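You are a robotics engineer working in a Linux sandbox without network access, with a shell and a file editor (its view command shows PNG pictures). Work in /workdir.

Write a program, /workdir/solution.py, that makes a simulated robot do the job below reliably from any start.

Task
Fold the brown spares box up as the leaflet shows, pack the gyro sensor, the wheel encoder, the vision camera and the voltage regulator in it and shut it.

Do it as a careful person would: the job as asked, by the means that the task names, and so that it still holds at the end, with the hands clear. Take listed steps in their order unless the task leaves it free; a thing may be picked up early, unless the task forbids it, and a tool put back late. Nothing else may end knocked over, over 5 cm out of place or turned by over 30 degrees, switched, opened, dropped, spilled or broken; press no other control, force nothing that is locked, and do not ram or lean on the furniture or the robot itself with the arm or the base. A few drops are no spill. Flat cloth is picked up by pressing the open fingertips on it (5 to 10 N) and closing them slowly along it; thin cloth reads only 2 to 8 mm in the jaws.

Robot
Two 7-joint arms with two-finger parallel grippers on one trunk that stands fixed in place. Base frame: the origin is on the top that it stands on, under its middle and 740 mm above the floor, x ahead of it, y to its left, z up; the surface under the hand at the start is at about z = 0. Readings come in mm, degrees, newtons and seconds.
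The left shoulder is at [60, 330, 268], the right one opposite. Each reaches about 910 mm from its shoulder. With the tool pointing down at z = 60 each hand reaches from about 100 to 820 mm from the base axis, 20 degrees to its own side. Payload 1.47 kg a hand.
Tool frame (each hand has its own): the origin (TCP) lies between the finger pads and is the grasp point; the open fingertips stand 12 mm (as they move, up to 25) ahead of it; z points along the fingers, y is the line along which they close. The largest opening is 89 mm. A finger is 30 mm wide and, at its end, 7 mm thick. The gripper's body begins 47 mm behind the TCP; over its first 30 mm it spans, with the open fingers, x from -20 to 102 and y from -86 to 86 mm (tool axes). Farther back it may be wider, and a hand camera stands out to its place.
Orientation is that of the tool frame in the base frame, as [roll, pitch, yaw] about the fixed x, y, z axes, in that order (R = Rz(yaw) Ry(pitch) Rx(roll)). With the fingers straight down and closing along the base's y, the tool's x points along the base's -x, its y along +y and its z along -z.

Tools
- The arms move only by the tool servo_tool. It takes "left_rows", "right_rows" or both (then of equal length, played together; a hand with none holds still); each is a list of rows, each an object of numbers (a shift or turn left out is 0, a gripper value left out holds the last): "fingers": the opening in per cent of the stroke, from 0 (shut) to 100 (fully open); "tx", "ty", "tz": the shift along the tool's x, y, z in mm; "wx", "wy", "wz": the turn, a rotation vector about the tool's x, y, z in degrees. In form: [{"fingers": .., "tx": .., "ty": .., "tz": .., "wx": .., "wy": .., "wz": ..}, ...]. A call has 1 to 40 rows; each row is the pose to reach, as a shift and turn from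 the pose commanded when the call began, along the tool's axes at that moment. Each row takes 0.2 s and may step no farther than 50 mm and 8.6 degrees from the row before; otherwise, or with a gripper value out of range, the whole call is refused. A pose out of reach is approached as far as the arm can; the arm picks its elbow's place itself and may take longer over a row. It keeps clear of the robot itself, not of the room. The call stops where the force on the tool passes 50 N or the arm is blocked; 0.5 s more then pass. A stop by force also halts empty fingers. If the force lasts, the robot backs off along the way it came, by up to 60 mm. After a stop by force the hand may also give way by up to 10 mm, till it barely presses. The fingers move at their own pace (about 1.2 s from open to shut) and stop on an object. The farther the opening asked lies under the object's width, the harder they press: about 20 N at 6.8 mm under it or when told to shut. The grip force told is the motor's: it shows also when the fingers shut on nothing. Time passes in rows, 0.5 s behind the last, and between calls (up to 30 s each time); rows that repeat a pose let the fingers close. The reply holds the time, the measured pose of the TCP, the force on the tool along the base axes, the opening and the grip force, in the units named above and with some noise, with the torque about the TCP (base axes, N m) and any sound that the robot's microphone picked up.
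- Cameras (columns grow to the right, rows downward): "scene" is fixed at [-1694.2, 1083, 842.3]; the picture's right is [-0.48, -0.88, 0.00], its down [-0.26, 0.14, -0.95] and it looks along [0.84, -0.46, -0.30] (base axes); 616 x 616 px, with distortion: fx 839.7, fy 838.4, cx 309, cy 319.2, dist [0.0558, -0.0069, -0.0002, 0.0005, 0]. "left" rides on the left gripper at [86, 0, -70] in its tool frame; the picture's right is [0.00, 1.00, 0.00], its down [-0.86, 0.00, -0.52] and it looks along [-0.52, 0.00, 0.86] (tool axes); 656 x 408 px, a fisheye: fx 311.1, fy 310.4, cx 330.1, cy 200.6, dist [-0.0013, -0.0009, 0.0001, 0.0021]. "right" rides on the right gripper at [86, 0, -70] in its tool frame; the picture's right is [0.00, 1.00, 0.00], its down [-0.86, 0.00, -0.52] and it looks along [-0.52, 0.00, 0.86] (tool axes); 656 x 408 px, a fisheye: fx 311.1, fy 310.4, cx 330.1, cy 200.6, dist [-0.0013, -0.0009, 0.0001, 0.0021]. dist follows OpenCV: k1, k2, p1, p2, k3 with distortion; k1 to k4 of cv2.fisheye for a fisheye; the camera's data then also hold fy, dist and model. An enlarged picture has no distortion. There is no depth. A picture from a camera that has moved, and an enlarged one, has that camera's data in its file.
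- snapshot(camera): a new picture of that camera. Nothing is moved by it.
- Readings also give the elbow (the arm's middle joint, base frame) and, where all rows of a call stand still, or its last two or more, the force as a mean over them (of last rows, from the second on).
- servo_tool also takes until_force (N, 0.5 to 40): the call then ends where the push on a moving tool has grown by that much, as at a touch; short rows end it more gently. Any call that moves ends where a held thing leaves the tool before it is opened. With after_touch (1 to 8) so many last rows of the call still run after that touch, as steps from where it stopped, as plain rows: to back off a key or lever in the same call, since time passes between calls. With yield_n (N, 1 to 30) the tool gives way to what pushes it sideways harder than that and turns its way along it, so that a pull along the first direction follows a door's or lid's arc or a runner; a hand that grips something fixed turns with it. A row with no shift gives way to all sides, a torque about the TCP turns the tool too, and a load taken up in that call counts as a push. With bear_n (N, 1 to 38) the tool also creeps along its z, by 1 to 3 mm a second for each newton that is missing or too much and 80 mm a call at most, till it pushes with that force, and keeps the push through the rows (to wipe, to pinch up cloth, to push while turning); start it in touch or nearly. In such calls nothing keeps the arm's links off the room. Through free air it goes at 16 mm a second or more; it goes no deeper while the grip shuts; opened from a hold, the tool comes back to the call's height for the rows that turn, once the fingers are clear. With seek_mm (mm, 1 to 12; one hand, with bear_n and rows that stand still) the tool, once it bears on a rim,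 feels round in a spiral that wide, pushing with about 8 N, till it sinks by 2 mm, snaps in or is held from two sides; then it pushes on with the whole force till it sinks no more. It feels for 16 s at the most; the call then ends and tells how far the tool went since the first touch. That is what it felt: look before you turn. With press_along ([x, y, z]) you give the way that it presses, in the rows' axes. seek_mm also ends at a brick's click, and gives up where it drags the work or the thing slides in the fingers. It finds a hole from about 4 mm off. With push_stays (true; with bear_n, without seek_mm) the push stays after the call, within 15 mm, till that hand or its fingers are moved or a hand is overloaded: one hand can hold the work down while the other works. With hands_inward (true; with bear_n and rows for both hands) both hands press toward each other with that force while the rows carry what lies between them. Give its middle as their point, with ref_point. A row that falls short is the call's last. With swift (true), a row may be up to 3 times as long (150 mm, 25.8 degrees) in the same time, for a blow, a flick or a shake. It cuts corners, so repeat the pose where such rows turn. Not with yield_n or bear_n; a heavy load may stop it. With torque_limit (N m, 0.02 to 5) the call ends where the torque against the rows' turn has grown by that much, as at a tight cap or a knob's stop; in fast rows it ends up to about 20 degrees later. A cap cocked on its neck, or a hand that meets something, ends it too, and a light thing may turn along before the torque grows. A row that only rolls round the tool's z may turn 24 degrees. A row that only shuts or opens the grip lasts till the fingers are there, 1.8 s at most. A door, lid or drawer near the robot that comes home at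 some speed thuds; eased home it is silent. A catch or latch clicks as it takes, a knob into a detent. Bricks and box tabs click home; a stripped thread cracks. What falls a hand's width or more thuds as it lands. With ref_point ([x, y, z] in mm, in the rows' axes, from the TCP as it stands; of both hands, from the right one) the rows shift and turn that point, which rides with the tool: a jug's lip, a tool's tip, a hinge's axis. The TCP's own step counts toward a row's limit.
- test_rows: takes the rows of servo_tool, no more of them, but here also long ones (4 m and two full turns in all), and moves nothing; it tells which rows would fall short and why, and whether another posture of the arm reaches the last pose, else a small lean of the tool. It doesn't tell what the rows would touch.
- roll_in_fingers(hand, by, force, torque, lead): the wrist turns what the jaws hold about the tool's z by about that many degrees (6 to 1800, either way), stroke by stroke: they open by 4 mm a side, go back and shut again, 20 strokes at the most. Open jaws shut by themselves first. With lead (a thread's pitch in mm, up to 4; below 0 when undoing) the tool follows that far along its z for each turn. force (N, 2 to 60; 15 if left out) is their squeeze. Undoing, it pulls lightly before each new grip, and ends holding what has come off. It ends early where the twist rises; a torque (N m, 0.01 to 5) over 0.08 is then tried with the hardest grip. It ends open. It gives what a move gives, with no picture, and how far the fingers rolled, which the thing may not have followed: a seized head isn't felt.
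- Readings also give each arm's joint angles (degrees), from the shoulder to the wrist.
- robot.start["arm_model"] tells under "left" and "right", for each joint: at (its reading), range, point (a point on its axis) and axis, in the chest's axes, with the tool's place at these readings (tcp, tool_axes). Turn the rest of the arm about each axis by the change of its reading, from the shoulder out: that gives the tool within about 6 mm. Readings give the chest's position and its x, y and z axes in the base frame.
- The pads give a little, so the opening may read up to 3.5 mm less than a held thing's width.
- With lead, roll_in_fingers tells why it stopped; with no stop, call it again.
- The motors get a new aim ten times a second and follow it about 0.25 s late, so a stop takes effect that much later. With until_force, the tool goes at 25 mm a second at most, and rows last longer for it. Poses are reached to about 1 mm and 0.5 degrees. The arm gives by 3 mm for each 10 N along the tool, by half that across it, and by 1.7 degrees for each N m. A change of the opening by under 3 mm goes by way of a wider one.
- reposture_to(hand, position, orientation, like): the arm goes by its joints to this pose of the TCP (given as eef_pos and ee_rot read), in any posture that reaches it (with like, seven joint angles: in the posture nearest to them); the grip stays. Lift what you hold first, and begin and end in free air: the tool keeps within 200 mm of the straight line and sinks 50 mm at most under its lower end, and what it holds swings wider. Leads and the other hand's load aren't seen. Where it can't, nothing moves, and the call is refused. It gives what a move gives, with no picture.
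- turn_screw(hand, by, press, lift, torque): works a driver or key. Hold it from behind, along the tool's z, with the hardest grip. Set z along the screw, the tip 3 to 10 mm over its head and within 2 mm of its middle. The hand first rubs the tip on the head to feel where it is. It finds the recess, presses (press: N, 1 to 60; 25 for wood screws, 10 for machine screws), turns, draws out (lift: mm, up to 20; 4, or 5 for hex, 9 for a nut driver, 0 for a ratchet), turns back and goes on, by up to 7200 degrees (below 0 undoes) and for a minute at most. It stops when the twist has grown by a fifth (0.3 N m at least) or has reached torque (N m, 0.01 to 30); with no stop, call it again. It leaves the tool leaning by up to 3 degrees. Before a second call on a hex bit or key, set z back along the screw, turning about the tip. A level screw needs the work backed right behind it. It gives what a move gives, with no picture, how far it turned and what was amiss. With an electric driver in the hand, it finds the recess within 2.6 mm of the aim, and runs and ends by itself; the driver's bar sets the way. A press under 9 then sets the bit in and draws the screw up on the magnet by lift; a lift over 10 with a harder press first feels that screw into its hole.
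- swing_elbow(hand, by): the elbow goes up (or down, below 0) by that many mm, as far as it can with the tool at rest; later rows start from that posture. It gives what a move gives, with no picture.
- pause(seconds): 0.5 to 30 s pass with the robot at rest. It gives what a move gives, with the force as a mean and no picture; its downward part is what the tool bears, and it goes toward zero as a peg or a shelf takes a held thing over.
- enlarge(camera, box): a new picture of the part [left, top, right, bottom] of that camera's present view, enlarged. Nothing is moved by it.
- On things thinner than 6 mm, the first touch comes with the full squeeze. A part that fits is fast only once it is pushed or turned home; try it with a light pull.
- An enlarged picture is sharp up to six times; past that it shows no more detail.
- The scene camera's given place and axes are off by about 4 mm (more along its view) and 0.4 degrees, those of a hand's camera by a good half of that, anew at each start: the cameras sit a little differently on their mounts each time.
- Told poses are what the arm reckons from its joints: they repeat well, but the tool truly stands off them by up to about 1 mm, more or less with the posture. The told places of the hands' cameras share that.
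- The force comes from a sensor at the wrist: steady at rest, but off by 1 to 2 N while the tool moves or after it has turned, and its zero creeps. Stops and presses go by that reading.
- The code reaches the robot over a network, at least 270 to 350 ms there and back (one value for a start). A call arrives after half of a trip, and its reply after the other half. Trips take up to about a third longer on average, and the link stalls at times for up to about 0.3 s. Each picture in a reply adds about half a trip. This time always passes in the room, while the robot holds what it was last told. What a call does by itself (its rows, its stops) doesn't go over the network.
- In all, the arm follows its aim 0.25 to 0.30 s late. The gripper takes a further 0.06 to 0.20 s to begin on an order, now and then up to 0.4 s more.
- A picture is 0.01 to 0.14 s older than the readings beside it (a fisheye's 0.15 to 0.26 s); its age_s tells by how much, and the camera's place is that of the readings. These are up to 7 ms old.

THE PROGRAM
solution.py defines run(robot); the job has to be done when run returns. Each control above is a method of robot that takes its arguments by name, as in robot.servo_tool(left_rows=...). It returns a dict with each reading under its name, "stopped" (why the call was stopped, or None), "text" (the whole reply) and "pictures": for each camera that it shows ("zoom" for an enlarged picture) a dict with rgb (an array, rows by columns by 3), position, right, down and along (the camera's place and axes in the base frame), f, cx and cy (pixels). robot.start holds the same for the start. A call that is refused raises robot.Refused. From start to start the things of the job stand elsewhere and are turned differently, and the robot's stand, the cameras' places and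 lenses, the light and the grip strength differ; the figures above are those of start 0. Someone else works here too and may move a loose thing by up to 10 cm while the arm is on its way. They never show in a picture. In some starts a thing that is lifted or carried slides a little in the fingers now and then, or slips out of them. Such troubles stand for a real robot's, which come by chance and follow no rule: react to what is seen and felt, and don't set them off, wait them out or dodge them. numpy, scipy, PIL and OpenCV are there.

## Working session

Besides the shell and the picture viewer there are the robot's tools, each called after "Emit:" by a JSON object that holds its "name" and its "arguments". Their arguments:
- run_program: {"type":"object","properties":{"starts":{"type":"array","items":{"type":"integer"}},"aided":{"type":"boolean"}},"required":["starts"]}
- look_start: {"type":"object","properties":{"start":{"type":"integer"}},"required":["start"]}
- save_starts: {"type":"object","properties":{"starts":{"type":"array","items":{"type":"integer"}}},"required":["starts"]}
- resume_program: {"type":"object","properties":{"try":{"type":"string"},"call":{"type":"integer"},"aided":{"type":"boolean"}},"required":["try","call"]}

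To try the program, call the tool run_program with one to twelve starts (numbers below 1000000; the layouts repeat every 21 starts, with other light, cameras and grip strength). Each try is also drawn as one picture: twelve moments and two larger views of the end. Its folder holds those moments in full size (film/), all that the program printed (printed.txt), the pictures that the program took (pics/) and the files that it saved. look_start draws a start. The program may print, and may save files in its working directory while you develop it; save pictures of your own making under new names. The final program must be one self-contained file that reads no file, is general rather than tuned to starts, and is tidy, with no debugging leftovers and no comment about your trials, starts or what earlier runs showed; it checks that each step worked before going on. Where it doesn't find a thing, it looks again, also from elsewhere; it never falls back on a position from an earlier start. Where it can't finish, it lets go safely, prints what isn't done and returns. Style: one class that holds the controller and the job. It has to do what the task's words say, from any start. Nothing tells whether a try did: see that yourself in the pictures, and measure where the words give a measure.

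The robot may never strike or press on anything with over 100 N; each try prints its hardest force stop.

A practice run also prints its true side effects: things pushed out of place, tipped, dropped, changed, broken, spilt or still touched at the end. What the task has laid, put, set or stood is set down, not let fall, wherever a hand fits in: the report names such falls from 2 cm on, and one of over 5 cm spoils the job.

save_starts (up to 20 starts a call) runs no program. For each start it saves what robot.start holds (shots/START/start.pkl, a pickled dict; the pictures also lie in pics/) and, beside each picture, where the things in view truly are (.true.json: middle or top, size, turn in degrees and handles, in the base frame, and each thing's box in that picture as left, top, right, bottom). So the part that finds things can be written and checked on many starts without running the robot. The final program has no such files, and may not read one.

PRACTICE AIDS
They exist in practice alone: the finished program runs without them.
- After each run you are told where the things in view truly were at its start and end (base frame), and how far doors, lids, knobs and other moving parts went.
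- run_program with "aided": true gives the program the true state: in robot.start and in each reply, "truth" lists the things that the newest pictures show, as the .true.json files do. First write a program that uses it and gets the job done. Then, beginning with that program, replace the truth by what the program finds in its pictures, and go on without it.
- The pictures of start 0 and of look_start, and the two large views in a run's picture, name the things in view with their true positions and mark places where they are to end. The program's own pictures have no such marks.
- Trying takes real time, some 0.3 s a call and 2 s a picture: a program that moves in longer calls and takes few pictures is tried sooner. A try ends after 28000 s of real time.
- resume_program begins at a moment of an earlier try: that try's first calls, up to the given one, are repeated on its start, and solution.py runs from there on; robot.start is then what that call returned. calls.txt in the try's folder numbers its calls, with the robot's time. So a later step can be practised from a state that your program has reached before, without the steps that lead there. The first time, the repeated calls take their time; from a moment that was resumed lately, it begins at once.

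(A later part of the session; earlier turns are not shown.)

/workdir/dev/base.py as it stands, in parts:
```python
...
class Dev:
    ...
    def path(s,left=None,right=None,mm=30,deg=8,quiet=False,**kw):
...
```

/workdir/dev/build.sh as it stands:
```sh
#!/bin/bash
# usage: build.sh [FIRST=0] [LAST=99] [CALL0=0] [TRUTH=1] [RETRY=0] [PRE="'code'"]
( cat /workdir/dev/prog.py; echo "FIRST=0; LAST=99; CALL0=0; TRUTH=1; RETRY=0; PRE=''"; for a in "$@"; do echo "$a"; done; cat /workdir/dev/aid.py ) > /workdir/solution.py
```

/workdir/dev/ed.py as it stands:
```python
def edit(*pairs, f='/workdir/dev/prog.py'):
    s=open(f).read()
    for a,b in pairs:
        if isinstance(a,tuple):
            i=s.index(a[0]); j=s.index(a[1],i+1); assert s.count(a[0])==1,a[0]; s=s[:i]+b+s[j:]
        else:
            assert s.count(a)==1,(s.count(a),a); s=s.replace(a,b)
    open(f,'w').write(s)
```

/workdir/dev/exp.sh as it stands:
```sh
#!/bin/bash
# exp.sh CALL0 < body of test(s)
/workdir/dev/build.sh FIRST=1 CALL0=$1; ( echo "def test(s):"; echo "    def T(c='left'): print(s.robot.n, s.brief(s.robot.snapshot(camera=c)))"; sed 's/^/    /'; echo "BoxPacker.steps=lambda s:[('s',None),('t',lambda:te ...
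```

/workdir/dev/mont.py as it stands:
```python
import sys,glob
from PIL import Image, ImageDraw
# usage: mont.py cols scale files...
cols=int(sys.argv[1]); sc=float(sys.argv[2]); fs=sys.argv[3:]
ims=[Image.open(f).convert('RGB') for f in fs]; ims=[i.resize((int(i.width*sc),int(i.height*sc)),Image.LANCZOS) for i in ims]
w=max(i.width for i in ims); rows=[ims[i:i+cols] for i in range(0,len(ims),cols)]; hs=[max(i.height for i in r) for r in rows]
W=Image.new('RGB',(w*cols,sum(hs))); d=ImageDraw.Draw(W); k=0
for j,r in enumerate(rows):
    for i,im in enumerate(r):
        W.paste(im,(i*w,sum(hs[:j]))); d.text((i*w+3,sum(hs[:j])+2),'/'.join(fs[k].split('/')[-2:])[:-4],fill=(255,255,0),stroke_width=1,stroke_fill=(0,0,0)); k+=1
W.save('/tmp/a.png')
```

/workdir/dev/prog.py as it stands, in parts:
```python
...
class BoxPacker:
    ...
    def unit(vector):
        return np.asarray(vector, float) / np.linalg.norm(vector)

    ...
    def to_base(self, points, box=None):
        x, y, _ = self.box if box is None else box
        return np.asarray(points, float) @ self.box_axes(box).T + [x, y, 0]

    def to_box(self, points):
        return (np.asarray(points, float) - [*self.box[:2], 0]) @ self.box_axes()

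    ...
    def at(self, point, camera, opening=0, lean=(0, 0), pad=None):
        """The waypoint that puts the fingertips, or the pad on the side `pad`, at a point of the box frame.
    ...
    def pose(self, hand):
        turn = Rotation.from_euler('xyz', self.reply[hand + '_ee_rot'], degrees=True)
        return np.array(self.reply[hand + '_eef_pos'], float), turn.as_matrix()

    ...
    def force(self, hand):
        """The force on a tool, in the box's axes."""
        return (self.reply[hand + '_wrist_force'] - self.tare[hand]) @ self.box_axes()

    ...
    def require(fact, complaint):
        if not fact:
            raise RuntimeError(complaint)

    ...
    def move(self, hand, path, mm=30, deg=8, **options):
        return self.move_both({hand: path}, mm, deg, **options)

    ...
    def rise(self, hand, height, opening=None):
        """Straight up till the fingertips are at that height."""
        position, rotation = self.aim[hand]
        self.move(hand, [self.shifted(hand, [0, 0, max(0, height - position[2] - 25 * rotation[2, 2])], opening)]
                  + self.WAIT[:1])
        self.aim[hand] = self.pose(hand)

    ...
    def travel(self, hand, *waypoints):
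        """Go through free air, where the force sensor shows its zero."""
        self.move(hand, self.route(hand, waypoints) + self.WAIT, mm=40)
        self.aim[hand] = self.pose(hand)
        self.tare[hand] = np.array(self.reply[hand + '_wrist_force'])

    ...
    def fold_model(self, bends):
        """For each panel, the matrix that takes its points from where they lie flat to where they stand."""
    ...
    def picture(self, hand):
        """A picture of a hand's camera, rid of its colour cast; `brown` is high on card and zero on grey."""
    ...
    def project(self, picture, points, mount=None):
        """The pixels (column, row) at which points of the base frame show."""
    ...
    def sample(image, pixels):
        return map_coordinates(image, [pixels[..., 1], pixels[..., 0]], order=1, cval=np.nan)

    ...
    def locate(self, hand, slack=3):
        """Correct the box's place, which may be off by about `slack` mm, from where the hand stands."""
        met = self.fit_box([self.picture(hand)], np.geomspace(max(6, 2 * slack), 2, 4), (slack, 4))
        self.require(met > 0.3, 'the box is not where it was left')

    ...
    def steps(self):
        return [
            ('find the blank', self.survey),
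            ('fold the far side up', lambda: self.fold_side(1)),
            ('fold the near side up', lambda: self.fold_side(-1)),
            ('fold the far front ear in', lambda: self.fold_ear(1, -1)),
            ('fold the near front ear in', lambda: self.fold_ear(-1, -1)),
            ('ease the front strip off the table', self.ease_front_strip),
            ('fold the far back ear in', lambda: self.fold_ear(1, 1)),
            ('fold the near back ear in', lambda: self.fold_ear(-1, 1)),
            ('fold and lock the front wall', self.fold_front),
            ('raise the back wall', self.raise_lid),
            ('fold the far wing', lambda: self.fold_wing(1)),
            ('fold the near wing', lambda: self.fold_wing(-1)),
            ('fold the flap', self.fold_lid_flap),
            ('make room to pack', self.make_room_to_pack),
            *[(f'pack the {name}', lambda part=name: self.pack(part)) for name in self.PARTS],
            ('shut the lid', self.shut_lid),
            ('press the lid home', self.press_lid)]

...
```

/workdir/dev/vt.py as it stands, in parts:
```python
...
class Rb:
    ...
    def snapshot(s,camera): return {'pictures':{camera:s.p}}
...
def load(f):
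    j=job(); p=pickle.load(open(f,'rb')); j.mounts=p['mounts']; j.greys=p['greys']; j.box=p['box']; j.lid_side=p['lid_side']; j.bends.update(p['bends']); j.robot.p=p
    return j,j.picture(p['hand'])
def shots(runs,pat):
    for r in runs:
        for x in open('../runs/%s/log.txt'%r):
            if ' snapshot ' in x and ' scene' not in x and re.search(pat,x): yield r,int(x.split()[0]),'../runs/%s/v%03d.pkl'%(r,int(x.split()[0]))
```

Emit:
{"name": "resume_program", "arguments": {"try": "082_start170", "call": 232, "aided": true}}

```text
start 170: the program ran to its end; ended at 767 s after 46 calls; force stops 0; side effects: none; picture: runs/083_start170/film.png
truly, at the start (base frame, mm): brown spares box middle [84.0, -167.0, 2.0], turned -176.0 degrees; gyro sensor middle [-3.0, 162.0, 17.0], turned -100.0 degrees; brown spares box inside top [84.0, -168.0, 3.0], turned -176.0 degrees; wheel encoder middle [69.0, 192.0, 17.0], turned -93.0 degrees; vision camera middle [141.0, 162.0, 18.0], turned -86.0 degrees; voltage regulator middle [213.0, 198.0, 17.0], turned -79.0 degrees; leaflet middle [494.0, -123.0, 133.0], turned -72.0 degrees; brown spares box left front ear middle [192.0, -52.0, 2.0], turned to -0.0 degrees (shut 90.0, open 0.0); brown spares box left side middle [199.0, -159.0, 2.0], turned to 0.0 degrees (shut 90.0, open 0.0); spares board middle [105.0, 180.0, 5.0], turned -90.0 degrees; brown spares box inner wall middle [73.0, -8.0, 2.0], turned to 0.0 degrees (shut 90.0, open 0.0); brown spares box wall top middle [75.0, -35.0, 2.0], turned to -0.0 degrees (shut 90.0, open 0.0); brown spares box front wall middle [77.0, -62.0, 2.0], turned to -0.0 degrees (shut 90.0, open 0.0)
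truly, at the end (base frame, mm): brown spares box middle [203.0, -125.0, 2.0], turned -180.0 degrees; gyro sensor middle [-3.0, 162.0, 17.0], turned -100.0 degrees; brown spares box inside top [203.0, -127.0, 3.0], turned -180.0 degrees; wheel encoder middle [69.0, 192.0, 17.0], turned -93.0 degrees; vision camera middle [141.0, 162.0, 18.0], turned -86.0 degrees; voltage regulator middle [213.0, 198.0, 17.0], turned -79.0 degrees; brown spares box wall top middle [203.0, -47.0, 49.0], turned to 89.8 degrees (shut 90.0, open 0.0); brown spares box inner wall middle [203.0, -50.0, 25.0], turned to 89.4 degrees (shut 90.0, open 0.0); brown spares box front wall middle [203.0, -43.0, 25.0], turned to 89.4 degrees (shut 90.0, open 0.0); brown spares box left front ear middle [265.0, -47.0, 25.0], turned to 89.6 degrees (shut 90.0, open 0.0); brown spares box right side middle [111.0, -125.0, 25.0], turned to 89.3 degrees (shut 90.0, open 0.0); brown spares box left side middle [295.0, -125.0, 25.0], turned to 89.3 degrees (shut 90.0, open 0.0); brown spares box right back ear middle [138.0, -204.0, 25.0], turned to 89.8 degrees (shut 90.0, open 0.0); brown spares box left back ear middle [268.0, -204.0, 25.0], turned to 88.9 degrees (shut 90.0, open 0.0); brown spares box back wall middle [203.0, -230.0, 2.0], turned to -0.0 degrees (shut 90.0, open 0.0); spares board middle [105.0, 180.0, 5.0], turned -90.0 degrees
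truly, parts that move: brown spares box left front ear turns from 90 (shut) to 0 (open) degrees: -0 at the start, -32.7 to 165.2 on the way, 89.6 at the end; brown spares box left side turns from 90 (shut) to 0 (open) degrees: 0 at the start, 0 to 148.2 on the way, 89.3 at the end; brown spares box inner wall turns from 90 (shut) to 0 (open) degrees: 0 at the start, 0 to 106.9 on the way, 89.4 at the end; brown spares box wall top turns from 90 (shut) to 0 (open) degrees: -0 at the start, -0 to 97.2 on the way, 89.8 at the end; brown spares box front wall turns from 90 (shut) to 0 (open) degrees: -0 at the start, -0 to 90.6 on the way, 89.4 at the end; brown spares box left lid wing turns from 90 (shut) to 0 (open) degrees: 0 at the start, 0 to 0.4 on the way, 0.3 at the end; brown spares box left back ear turns from 90 (shut) to 0 (open) degrees: 0 at the start, -32.7 to 166.2 on the way, 88.9 at the end; brown spares box lid turns from 90 (shut) to 0 (open) degrees: 0 at the start, -0.3 to 0.2 on the way, -0.2 at the end
start [-0.3 -0.2 -0.4] [80.2, 89.5, 98.8]
  in (-75, 43, 1) [-2.7 -4.6 14.9] [81.0, 90.6, 98.1]
out [-0.2 -0.5 -0.3] [81.1, 89.5, 97.9]
  in (-75, 43, 1) [-2.7 -4.4 14.9] [81.3, 90.6, 97.7]
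out [-0.4 -0.3 -0.1] [81.5, 89.4, 97.6]
  in (-75, 43, 12) [-2.3 -3.6 12.7] [81.5, 90.6, 97.5]
out [-0.2 -0.3 -0.3] [81.6, 89.4, 97.4]
  in (-73, 41, 1) [-3.  -5.7 17.5] [84.9, 90.6, 94.2]
out [-0.1 -0.4 -0.1] [85.6, 89.4, 93.5]
  in (-73, 41, 12) [-2.6 -4.9 17.1] [87.2, 90.6, 91.9]
out [-0.3 -0.5 -0.2] [87.2, 89.4, 91.9]
  in (-73, 41, 40) [-2.2 -4.  16.5] [87.6, 90.6, 91.6]
out [-0.8 -0.5  0. ] [87.6, 89.4, 91.5]
  in (-72, 39, 12) [-3.2 -6.8 21.9] [89.4, 89.7, 90.6]
out [-0.1 -0.8  0.2] [89.4, 89.4, 89.8]
later [-0.1 -0.8  0.2] [89.4, 89.4, 89.8]
The box is folded, packed and shut.
```

```bash
cd /workdir/dev; cat /tmp/slack.txt; ./exp.sh 232 <<'EOF'
h='left'
def A(w):
    o=[t['now'] for t in s.robot.snapshot(camera='right')['truth'] if t['name'][17:] in('wall top',)]
    print(w,s.force(h),s.to_box(s.pose(h)[0]),o)
def P(v,z,n,u=0):
    s.move(h,[s.at((u,v,58),0)]); s.move(h,[s.at((u,v,z),0)]+s.WAIT*n,mm=3); A('%s'%((v,z,n),)); s.move(h,[s.at((u,v,58),0)]+s.WAIT,mm=3)
for v in (-78,-76,-74,-72,-70,-68): P(v,39,3)
A('end')
EOF
```

```text
fold_side 52 mean [10.5 10.2  9.8 10.6] max [4.1 4.  3.9 3.6]
pinch/pinch_side/carry_by_far_ 26 mean [8.  7.8 7.8 9.1] max [1.7 1.6 1.5 1.8]
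pinch/pinch_side/fold_ear 54 mean [ 8.8  8.5  8.2 11.4] max [1.9 2.  2.5 4.4]
hold_for_front/ease_front_stri 13 mean [7.7 7.5 7.7 9.3] max [1.5 1.4 1.5 1.6]
hold_for_front/fold_front 9 mean [ 9.2  9.2  7.7 14. ] max [1.9 1.9 1.7 1.8]
pinch/hold_front_wall/raise_li 13 mean [ 9.3  9.6 10.8 10.5] max [2.3 2.2 2.4 2.5]
fold_wing 26 mean [13.1 13.  12.6 14.7] max [3.  3.  2.8 2.9]
carry_part/pack 52 mean [17.7 17.6 17.6 18.6] max [4.5 4.4 4.3 4.5]
pinch/hold_front_wall/shut_lid 13 mean [13.3 12.8 10.7 10.5] max [2.9 2.9 2.8 2.5]
hold_for_front/roll_front/fold 4 mean [ 8.   6.7  7.  15.3] max [1.  0.9 0.8 2.1]
```

Emit:
{"name": "resume_program", "arguments": {"try": "082_start170", "call": 232, "aided": true}}

```text
start 170: the program ran to its end; ended at 684 s after 27 calls; force stops 0; side effects: none; picture: runs/084_start170/film.png
truly, at the start (base frame, mm): brown spares box middle [84.0, -167.0, 2.0], turned -176.0 degrees; gyro sensor middle [-3.0, 162.0, 17.0], turned -100.0 degrees; brown spares box inside top [84.0, -168.0, 3.0], turned -176.0 degrees; wheel encoder middle [69.0, 192.0, 17.0], turned -93.0 degrees; vision camera middle [141.0, 162.0, 18.0], turned -86.0 degrees; voltage regulator middle [213.0, 198.0, 17.0], turned -79.0 degrees; leaflet middle [494.0, -123.0, 133.0], turned -72.0 degrees; brown spares box left front ear middle [192.0, -52.0, 2.0], turned to -0.0 degrees (shut 90.0, open 0.0); brown spares box left side middle [199.0, -159.0, 2.0], turned to 0.0 degrees (shut 90.0, open 0.0); spares board middle [105.0, 180.0, 5.0], turned -90.0 degrees; brown spares box inner wall middle [73.0, -8.0, 2.0], turned to 0.0 degrees (shut 90.0, open 0.0); brown spares box wall top middle [75.0, -35.0, 2.0], turned to -0.0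 degrees (shut 90.0, open 0.0); brown spares box front wall middle [77.0, -62.0, 2.0], turned to -0.0 degrees (shut 90.0, open 0.0)
truly, at the end (base frame, mm): brown spares box middle [202.0, -121.0, 2.0], turned -180.0 degrees; gyro sensor middle [-3.0, 162.0, 17.0], turned -100.0 degrees; brown spares box inside top [202.0, -122.0, 3.0], turned -180.0 degrees; wheel encoder middle [69.0, 192.0, 17.0], turned -93.0 degrees; vision camera middle [141.0, 162.0, 18.0], turned -86.0 degrees; voltage regulator middle [213.0, 198.0, 17.0], turned -79.0 degrees; brown spares box wall top middle [202.0, -42.0, 49.0], turned to 90.1 degrees (shut 90.0, open 0.0); brown spares box inner wall middle [202.0, -46.0, 25.0], turned to 89.0 degrees (shut 90.0, open 0.0); brown spares box front wall middle [202.0, -39.0, 25.0], turned to 89.4 degrees (shut 90.0, open 0.0); brown spares box left front ear middle [264.0, -42.0, 25.0], turned to 89.6 degrees (shut 90.0, open 0.0); brown spares box right side middle [110.0, -121.0, 25.0], turned to 89.3 degrees (shut 90.0, open 0.0); brown spares box left side middle [294.0, -120.0, 25.0], turned to 89.3 degrees (shut 90.0, open 0.0); brown spares box right back ear middle [137.0, -199.0, 25.0], turned to 89.8 degrees (shut 90.0, open 0.0); brown spares box left back ear middle [268.0, -199.0, 25.0], turned to 88.9 degrees (shut 90.0, open 0.0); brown spares box back wall middle [202.0, -226.0, 2.0], turned to -0.0 degrees (shut 90.0, open 0.0); spares board middle [105.0, 180.0, 5.0], turned -90.0 degrees
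truly, parts that move: brown spares box left front ear turns from 90 (shut) to 0 (open) degrees: -0 at the start, -0 to 90.4 on the way, 89.6 at the end; brown spares box left side turns from 90 (shut) to 0 (open) degrees: 0 at the start, 0 to 89.3 on the way, 89.3 at the end; brown spares box inner wall turns from 90 (shut) to 0 (open) degrees: 0 at the start, 0 to 98.8 on the way, 89 at the end; brown spares box wall top turns from 90 (shut) to 0 (open) degrees: -0 at the start, -0 to 90.2 on the way, 90.1 at the end; brown spares box front wall turns from 90 (shut) to 0 (open) degrees: -0 at the start, -0 to 90.6 on the way, 89.4 at the end; brown spares box right side turns from 90 (shut) to 0 (open) degrees: 88.8 at the start, 88.8 to 89.3 on the way, 89.3 at the end; brown spares box left back ear turns from 90 (shut) to 0 (open) degrees: 89 at the start, 88.9 to 89 on the way, 88.9 at the end; brown spares box right back ear turns from 90 (shut) to 0 (open) degrees: 89.9 at the start, 89.8 to 89.9 on the way, 89.8 at the end
(-78, 39, 3) [-4.1 -8.  21.7] [  0.  -76.8  74. ] [86.2]
(-76, 39, 3) [-3.7 -8.  21.9] [ -0.2 -74.5  73.9] [87.9]
(-74, 39, 3) [-4.  -7.7 22.1] [  0.4 -72.8  73.6] [89.4]
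(-72, 39, 3) [-3.2 -6.1 19.1] [ -0.3 -70.3  72.6] [90.0]
(-70, 39, 3) [-3.  -6.  17.8] [  0.1 -68.6  72.2] [90.2]
(-68, 39, 3) [-1.1 -1.3  5. ] [ -0.3 -68.1  66.4] [90.1]
end [-0.5 -0.4 -0.1] [  0.3 -68.   82.8] [90.1]
The box is folded, packed and shut.
```

```bash
cd /workdir/dev; cat > /tmp/e.py <<'EOF'
from ed import edit
edit((("        \"\"\"Press on the top of the front wall till","    # ------------------------------------------------------------------ the lid"),
'''        """Press on the top of the front wall, a few times, as the tabs sit tight in their slots."""
        above, down = (self.at((0, -75, z), 0) for z in (58, 38.5))
        self.travel(self.front, self.at((0, -75, 70), 0))
        for _ in range(3):
            self.move(self.front, [above, down] + self.WAIT * 3 + [above], mm=3)
        self.rise(self.front, 70)
        self.require(self.clicks > 1, 'the tabs did not click home')

'''),
("    def locate(self, hand, slack=3):","    def locate(self, hand, slack=0.5):"),
("self.locate(self.back, 0.2)","self.locate(self.back)"))
EOF
python3 - < /tmp/e.py; cat > /tmp/t.py <<'EOF'
from vt import *
import os,collections
from prog import *
runs=[os.path.basename(r) for r in sorted(glob.glob('../runs/07[378]_*')+glob.glob('../runs/082_*'))]
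def scores(self,picture,name):
    _, crease, outline = self.panels[name]
    rim = np.vstack([np.linspace(start, end, int(np.linalg.norm(end - start))) for start, end in zip(np.array(outline), np.roll(outline, 1, axis=0))])
    rim = [(*point, self.HALF_CARD, 1) for point in rim if (point - crease) @ self.unit(crease) > 12]
    contrast, index = gaussian_gradient_magnitude(np.log(picture['light']), 1), list(self.panels).index(name)
    def match(angle):
        points = rim @ self.fold_model({**self.bends, name: angle}.values())[index].T
        return np.log(np.nan_to_num(self.sample(contrast, self.project(picture, self.to_base(points)))) + 0.01).mean()
    return max(map(match,range(76,110)))-max(map(match,range(-30,70)))
D=collections.defaultdict(list)
E=['far front ear','near front ear','far back ear','near back ear']
for r,n,f in shots(runs,r'inspect:\d+/fold_ear'):
    j,p=load(f)
    q=pickle.load(open(sorted(x for x in glob.glob('../runs/%s/v*.pkl'%r) if x>f)[0],'rb')); j.box=q['box']; j.bends.update(q['bends'])
    k=[i for i,e in enumerate(E) if e in p['step']][0]
    D[E[k]+'+'].append(scores(j,p,E[k]))
    if k<3: D[E[k+1]+'-'].append(scores(j,p,E[k+1]))
for k,v in sorted(D.items()): print(k,np.sort(v)[[0,1,2,3,len(v)//2,-3,-2,-1]]*100)
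EOF
OMP_NUM_THREADS=1 timeout 500 python3 - < /tmp/t.py; cd ../runs/082_start153; python3 ../../dev/mont.py 1 1 v179.png
```

```text
far back ear+ [ -3.6   5.8   8.8  11.5  37.7  69.5  70.5 106.3]
far back ear- [-218.5 -214.5 -214.4 -212.6 -188.9 -153.7 -152.4 -152.2]
far front ear+ [104.2 109.1 112.7 113.4 142.2 159.8 160.4 160.4]
near back ear+ [106.2 114.4 120.7 122.4 128.1 145.8 147.3 149.7]
near back ear- [-148.1 -148.  -144.5 -144.4  -75.9  -49.5  -43.9  -37.8]
near front ear+ [ 38.9  45.6  59.1  65.6  93.7 113.8 125.3 129. ]
near front ear- [-118.5 -114.9  -97.   -93.3  -63.4  -38.5  -38.1  -35.5]
```

```bash
cd /workdir; wc -l dev/prog.py; sed -n 1,330p dev/prog.py
```

```text
1219 dev/prog.py
"""Fold the brown spares box, pack the four parts in it and shut it."""
import re

import cv2
import numpy as np
from scipy.ndimage import gaussian_filter1d, gaussian_gradient_magnitude, map_coordinates
from scipy.optimize import least_squares
from scipy.spatial import ConvexHull
from scipy.spatial.transform import Rotation
from scipy.special import cosdg as cos, sindg as sin


class BoxPacker:
    """The controller and the job.

    Lengths are in mm and angles in degrees. The box frame has its origin on the table under the middle of the
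    base, u across the box away from the robot, v toward the lid and z up. A waypoint is (position of the TCP,
    rotation of the tool, opening); None keeps what was.
    """

    SHOULDERS = {'left': np.array([60., 330.]), 'right': np.array([60., -330.])}
    WAIT = [(None, None, None)] * 3

    # Creases of the blank and sizes of its panels.
    SIDE_U, WALL_V, EAR_V, WING_U = 91.5, 81.5, 78.4, 86.5
    SIDE, WALL, STRIP, LID, HALF_CARD = 46.5, 47.0, 99.2, 153.0, 1.5

    LOCKED = {'front wall': 89.3, 'wall top': 84, 'inner wall': 96}
    SHUT = {'back wall': 87.5, 'lid': 91, 'flap': 87}
    CARRY = 57
    WORDS = {1: 'far', -1: 'near'}
    CARD_TINT = 0.27

    # Length, width and height of the parts, and where each goes in the box (u, v).
    PARTS = {'gyro sensor': (44, 36, 16), 'wheel encoder': (51, 40, 16),
             'vision camera': (46, 34, 17), 'voltage regulator': (50, 32, 16)}
    # Their colours: the range of hue and the least saturation.
    COLOURS = {'gyro sensor': (234, 285, 0.16), 'wheel encoder': (9, 26, 0.36),
               'vision camera': (80, 160, 0.18), 'voltage regulator': (200, 234, 0.28)}
    SLOTS = [(39, 33), (-39, 33), (39, -29), (-39, -29)]

    # Where the box is worked on, so that the hands clear the mast and the arms' columns:
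    # (x, y) with the lid toward -y. With the lid toward +y they are mirrored.
    FAR_SIDE_PLACE = (143, -160)
    NEAR_SIDE_PLACE = (200, -128)
    EAR_PLACES = {(1, -1): (203, -128), (-1, -1): (220, -138), (1, 1): (206, -10), (-1, 1): (220, -5)}
    FRONT_PLACE = (205, -125)
    LID_PLACE = (203, 4)
    WING_PLACES = {1: (180, 4), -1: (206, 4)}
    PACK_PLACE = (215, -85)
    SHUT_PLACE = (198, -5)
    # How the other hand holds the card down for each ear: the spot (u, v), its camera's heading, its lean.
    EAR_HOLDS = {(1, -1): ((75, 165), 70, (5, 0)), (-1, -1): ((55, 55), -60, (2, 5)),
                 (1, 1): ((-42, -52), 115, (0, -5)), (-1, 1): ((42, -52), 65, (0, -5))}

    def __init__(self, robot):
        self.robot = robot
        self.reply = robot.start
        self.aim = {hand: self.pose(hand) for hand in self.SHOULDERS}
        self.tare = {hand: np.zeros(3) for hand in self.SHOULDERS}
        self.mounts = {hand: np.zeros(6) for hand in self.SHOULDERS}
        self.greys = {}
        self.panels = self.cut_blank()
        self.bends = dict.fromkeys(self.panels, 0.0)
        self.loose = set()
        self.box = np.zeros(3)
        self.clicks = 0
        self.carrier = None
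        self.parts = {}
        self.lid_side = -1
        self.front, self.back = 'left', 'right'

    # ------------------------------------------------------------------ geometry

    @staticmethod
    def unit(vector):
        return np.asarray(vector, float) / np.linalg.norm(vector)

    @staticmethod
    def heading(vector):
        return np.degrees(np.arctan2(vector[1], vector[0]))

    @staticmethod
    def wrap(angle):
        return (angle + 180) % 360 - 180

    def tool_axes(self, along, camera):
        """The rotation of a tool that points `along` with its camera toward `camera`."""
        z = self.unit(along)
        x = self.unit(camera - z * np.dot(camera, z))
        return np.column_stack([x, np.cross(z, x), z])

    def box_axes(self, box=None):
        yaw = (self.box if box is None else box)[2]
        return np.array([[cos(yaw), -sin(yaw), 0], [sin(yaw), cos(yaw), 0], [0, 0, 1]]) * [1, self.lid_side, 1]

    def to_base(self, points, box=None):
        x, y, _ = self.box if box is None else box
        return np.asarray(points, float) @ self.box_axes(box).T + [x, y, 0]

    def to_box(self, points):
        return (np.asarray(points, float) - [*self.box[:2], 0]) @ self.box_axes()

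    @staticmethod
    def reach(opening):
        """How far the fingertips stand ahead of the TCP."""
        return np.sqrt(55 ** 2 - (opening / 2 - 9) ** 2) - 29.26

    def pad_offset(self, rotation, opening, side):
        """From the TCP to the end of the pad of the finger on that side (u, v)."""
        across = rotation[:, 1] * np.sign(rotation[:, 1] @ self.box_axes() @ [*side, 0])
        return rotation[:, 2] * self.reach(opening) + across * opening / 2

    def at(self, point, camera, opening=0, lean=(0, 0), pad=None):
        """The waypoint that puts the fingertips, or the pad on the side `pad`, at a point of the box frame.

        `camera` is the heading of the hand's camera; the hand's body leans toward +u and +v by `lean`.
        """
        axes = self.box_axes()
        rotation = self.tool_axes(-axes @ [*np.tan(np.radians(lean)), 1], axes @ [cos(camera), sin(camera), 0])
        offset = 25 * rotation[:, 2] if pad is None else self.pad_offset(rotation, opening, pad)
        return self.to_base(point) - offset, rotation, opening

    def on_lid(self, wall, crease, along, outside=0):
        """(v, z) of a point of the lid, with the back wall and the lid's crease at these angles."""
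        slope = wall + crease
        return (self.WALL_V + self.WALL * cos(wall) + along * cos(slope) + outside * sin(slope),
                self.HALF_CARD + self.WALL * sin(wall) + along * sin(slope) - outside * cos(slope))

    def away(self, hand):
        """The heading along the box that turns a hand's camera away from its own shoulder."""
        return 90 if hand == self.front else -90

    # ------------------------------------------------------------------ readings and moves

    def pose(self, hand):
        turn = Rotation.from_euler('xyz', self.reply[hand + '_ee_rot'], degrees=True)
        return np.array(self.reply[hand + '_eef_pos'], float), turn.as_matrix()

    def width(self, hand):
        return self.reply[hand + '_gripper_width']

    def gripping(self, hand):
        return self.reply[hand + '_grip_force'] > 8

    def force(self, hand):
        """The force on a tool, in the box's axes."""
        return (self.reply[hand + '_wrist_force'] - self.tare[hand]) @ self.box_axes()

    def pad_place(self, hand, side):
        position, rotation = self.pose(hand)
        return self.to_box(position + self.pad_offset(rotation, self.width(hand), side))

    @staticmethod
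    def require(fact, complaint):
        if not fact:
            raise RuntimeError(complaint)

    def split(self, paths, mm, deg):
        """Cut the hands' paths into equally many steps of at most `mm` and `deg`."""
        steps = {hand: [] for hand in paths}
        now = {hand: self.aim[hand] for hand in paths}
        for index in range(max(map(len, paths.values()))):
            legs, count = {}, 1
            for hand, path in paths.items():
                position, rotation, opening = (path[index:] + self.WAIT)[0]
                start, turned = now[hand]
                now[hand] = (start if position is None else position, turned if rotation is None else rotation)
                shift, turn = now[hand][0] - start, Rotation.from_matrix(turned.T @ now[hand][1]).as_rotvec()
                legs[hand] = start, turned, shift, turn, opening
                count = max(count, np.linalg.norm(shift) / mm, np.degrees(np.linalg.norm(turn)) / deg)
            for share in np.linspace(0, 1, int(np.ceil(count)) + 1)[1:]:
                for hand, (start, turned, shift, turn, opening) in legs.items():
                    rotation = turned @ Rotation.from_rotvec(turn * share).as_matrix()
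                    steps[hand].append((start + shift * share, rotation, opening))
        return steps

    def rows(self, hand, waypoints):
        """Waypoints as rows of servo_tool, from the pose last commanded; a turn runs on past 180 degrees."""
        start, turned = self.aim[hand]
        rows, turn = [], np.zeros(3)
        for position, rotation, opening in waypoints:
            before, turn = turn, Rotation.from_matrix(turned.T @ rotation).as_rotvec(degrees=True)
            if np.linalg.norm(turn - before) > 180:
                turn -= 360 * self.unit(turn)
            row = dict(zip(('tx', 'ty', 'tz', 'wx', 'wy', 'wz'), map(float, [*(position - start) @ turned, *turn])))
            if opening is not None:
                row['fingers'] = float(np.clip(opening / 0.89, 0, 100))
            rows.append(row)
        return rows

    def move_both(self, paths, mm=30, deg=8, **options):
        """Play the hands' paths together. Returns whether the touch asked for by until_force came."""
        steps = self.split(paths, mm, deg)
        while any(steps.values()):
            rows = {hand + '_rows': self.rows(hand, path[:40]) for hand, path in steps.items()}
            self.reply = self.robot.servo_tool(**rows, **options)
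            self.clicks += self.reply['text'].count('click')
            stop = self.reply['stopped'] or ''
            short = re.search(r'row (\d+): .*? short by ([\d.]+) mm and ([\d.]+) degrees', self.reply['text'])
            for hand, path in steps.items():
                self.aim[hand] = self.pose(hand) if stop or short else path[:40][-1][:2]
            slight = short and float(short[2]) < 3 and float(short[3]) < 5
            self.require(slight or 'out of reach' not in self.reply['text'], 'a pose is out of reach')
            if short or 'held thing' in stop:
                done = int(short[1]) if short else int(re.search(r'row (\d+)', stop)[1]) - 1
                steps = self.split({hand: path[done:] for hand, path in steps.items()}, max(mm, 20), 8)
            elif stop:
                self.require('as was asked' in stop, stop)
                return True
            else:
                steps = {hand: path[40:] for hand, path in steps.items()}
        return False

    def move(self, hand, path, mm=30, deg=8, **options):
        return self.move_both({hand: path}, mm, deg, **options)

    def shifted(self, hand, shift, opening=None):
        """The waypoint that lies `shift` (box axes) from the pose last commanded."""
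        position, rotation = self.aim[hand]
        return position + self.box_axes() @ shift, rotation, opening

    def rise(self, hand, height, opening=None):
        """Straight up till the fingertips are at that height."""
        position, rotation = self.aim[hand]
        self.move(hand, [self.shifted(hand, [0, 0, max(0, height - position[2] - 25 * rotation[2, 2])], opening)]
                  + self.WAIT[:1])
        self.aim[hand] = self.pose(hand)

    def wrist_angles(self, hand, waypoint):
        """The heading of the wrist from the shoulder, and of the camera from that heading."""
        position, rotation = waypoint[:2]
        outward = self.heading((position - 247 * rotation[:, 2])[:2] - self.SHOULDERS[hand])
        return outward, self.wrap(self.heading(rotation[:, 0]) - outward)

    def route(self, hand, waypoints):
        """Fill in a path so that the wrist never rolls through its stop, where the camera faces the shoulder."""
        path, last = [], self.aim[hand]
        for waypoint in waypoints:
            (outward0, roll0), (outward1, roll1) = self.wrist_angles(hand, last), self.wrist_angles(hand, waypoint)
            swing = self.wrap(outward1 - outward0) + roll1 - roll0
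            swung = Rotation.from_euler('z', swing, degrees=True).as_matrix() @ last[1]
            rest = Rotation.from_matrix(swung.T @ waypoint[1]).as_rotvec()
            for share in np.linspace(0, 1, 2 + int(abs(swing) / 60))[1:]:
                rotation = (Rotation.from_euler('z', swing * share, degrees=True).as_matrix() @ last[1]
                            @ Rotation.from_rotvec(rest * share).as_matrix())
                path.append((last[0] + (waypoint[0] - last[0]) * share, rotation, waypoint[2]))
            last = waypoint
        return path

    def travel(self, hand, *waypoints):
        """Go through free air, where the force sensor shows its zero."""
        self.move(hand, self.route(hand, waypoints) + self.WAIT, mm=40)
        self.aim[hand] = self.pose(hand)
        self.tare[hand] = np.array(self.reply[hand + '_wrist_force'])

    def reposture(self, hand, waypoint):
        """Go through free air by the joints, into the plain posture with the elbow up."""
        outward, roll = self.wrist_angles(hand, waypoint)
        sense = -1 if hand == 'left' else 1
        self.reply = self.robot.reposture_to(
            hand=hand, position=waypoint[0].tolist(),
            orientation=Rotation.from_matrix(waypoint[1]).as_euler('xyz', degrees=True).tolist(),
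            like=[float(sense * outward), -20, 0, 140, 0, 60, float(-sense * roll)])
        self.aim[hand] = self.pose(hand)

    def parking(self, hand):
        """A waypoint high up on the hand's own side, out of the other arm's way."""
        return np.array([305, self.SHOULDERS[hand][1], 300]), self.tool_axes([0, 0, -1], [1, 0, 0]), None

    def twisted(self, hand):
        """Whether the upper arm has rolled far from the plain posture."""
        return abs(self.reply[hand + '_joint angles'][2]) > 80

    def park(self, *hands):
        for hand in hands:
            if self.twisted(hand):
                self.rise(hand, 280)
                self.reposture(hand, self.parking(hand))
            elif np.linalg.norm(self.aim[hand][0] - self.parking(hand)[0]) > 10:
                self.rise(hand, 110)
                self.travel(hand, self.parking(hand))

    # ------------------------------------------------------------------ seeing the box

    @staticmethod
    def cut_blank():
        """The panels as they lie flat: name -> (parent, the crease's nearest point to the middle, outline)."""

        def across(*corners):
            return [*corners, *((-u, v) for u, v in corners[::-1])]

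        panels = {
            'base': (None, (0, 1), across((91.5, -81.5), (91.5, 81.5))),
            'front wall': ('base', (0, -81.5), across((93, -81.5), (93, -128.5))),
            'wall top': ('front wall', (0, -128.5), across((88.5, -128.5), (88.5, -135.5))),
            'inner wall': ('wall top', (0, -135.5), across((87, -135.5), (87, -180.7))),
            'back wall': ('base', (0, 81.5), across((91.3, 81.5), (91.3, 128.5))),
            'lid': ('back wall', (0, 128.5), across((88, 128.5), (88, 281.5))),
            'flap': ('lid', (0, 281.5), across((82.5, 281.5), (70, 319.5)))}
        for side, word in ((1, 'far '), (-1, 'near ')):
            for name, parent, crease, outline in (
                    ('side', 'base', (91.5, 0), [(91.5, -80), (138, -80), (138, 80), (91.5, 80)]),
                    ('front ear', word + 'side', (0, -78.4),
                     [(95, -78.4), (136, -78.4), (136, -118.4), (126, -138.4), (95, -138.4)]),
                    ('back ear', word + 'side', (0, 78.4), [(95, 78.4), (136, 78.4), (136, 112), (126, 132), (95, 132)]),
                    ('tab', 'inner wall', (0, -180.7), [(33, -180.7), (68, -180.7), (68, -183.5), (33, -183.5)]),
                    ('wing', 'lid', (86.5, 0), [(86.5, 134), (94, 136), (102, 142), (110, 150), (125.7, 176),
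                                                (125.7, 259), (86.5, 274.5)])):
                panels[word + name] = parent, np.multiply(crease, (side, 1)), np.multiply(outline, (side, 1))
        return panels

    def fold_model(self, bends):
        """For each panel, the matrix that takes its points from where they lie flat to where they stand."""
        frames = {None: np.eye(4)}
        for (name, (parent, crease, _)), angle in zip(self.panels.items(), bends):
            out, up = self.unit([*crease, 0]), np.array([0, 0, 1])
            frame = np.eye(4)
            frame[:3, :3] += ((cos(angle) - 1) * (np.outer(out, out) + np.outer(up, up))
                              + sin(angle) * (np.outer(up, out) - np.outer(out, up)))
            frame[:3, 3] = (np.eye(3) - frame[:3, :3]) @ [*crease, self.HALF_CARD]
            frames[name] = frames[parent] @ frame
        return np.array([frames[name][:3] for name in self.panels])

    def picture(self, hand):
        """A picture of a hand's camera, rid of its colour cast; `brown` is high on card and zero on grey."""
        picture = dict(self.robot.snapshot(camera=hand)['pictures'][hand], hand=hand)
        rgb = picture['rgb'] + 2.0
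        grey = self.greys.setdefault(hand, np.median((rgb / rgb[..., 1:2])[rgb[..., 1] > 50], axis=0))
        rgb /= grey
```

```bash
cd /workdir; cat dev/build.sh; cat dev/ed.py; ls
```

```text
#!/bin/bash
# usage: build.sh [FIRST=0] [LAST=99] [CALL0=0] [TRUTH=1] [RETRY=0] [PRE="'code'"]
( cat /workdir/dev/prog.py; echo "FIRST=0; LAST=99; CALL0=0; TRUTH=1; RETRY=0; PRE=''"; for a in "$@"; do echo "$a"; done; cat /workdir/dev/aid.py ) > /workdir/solution.py
def edit(*pairs, f='/workdir/dev/prog.py'):
    s=open(f).read()
    for a,b in pairs:
        if isinstance(a,tuple):
            i=s.index(a[0]); j=s.index(a[1],i+1); assert s.count(a[0])==1,a[0]; s=s[:i]+b+s[j:]
        else:
            assert s.count(a)==1,(s.count(a),a); s=s.replace(a,b)
    open(f,'w').write(s)
__pycache__
dev
pics
runs
shots
solution.py
start0
```

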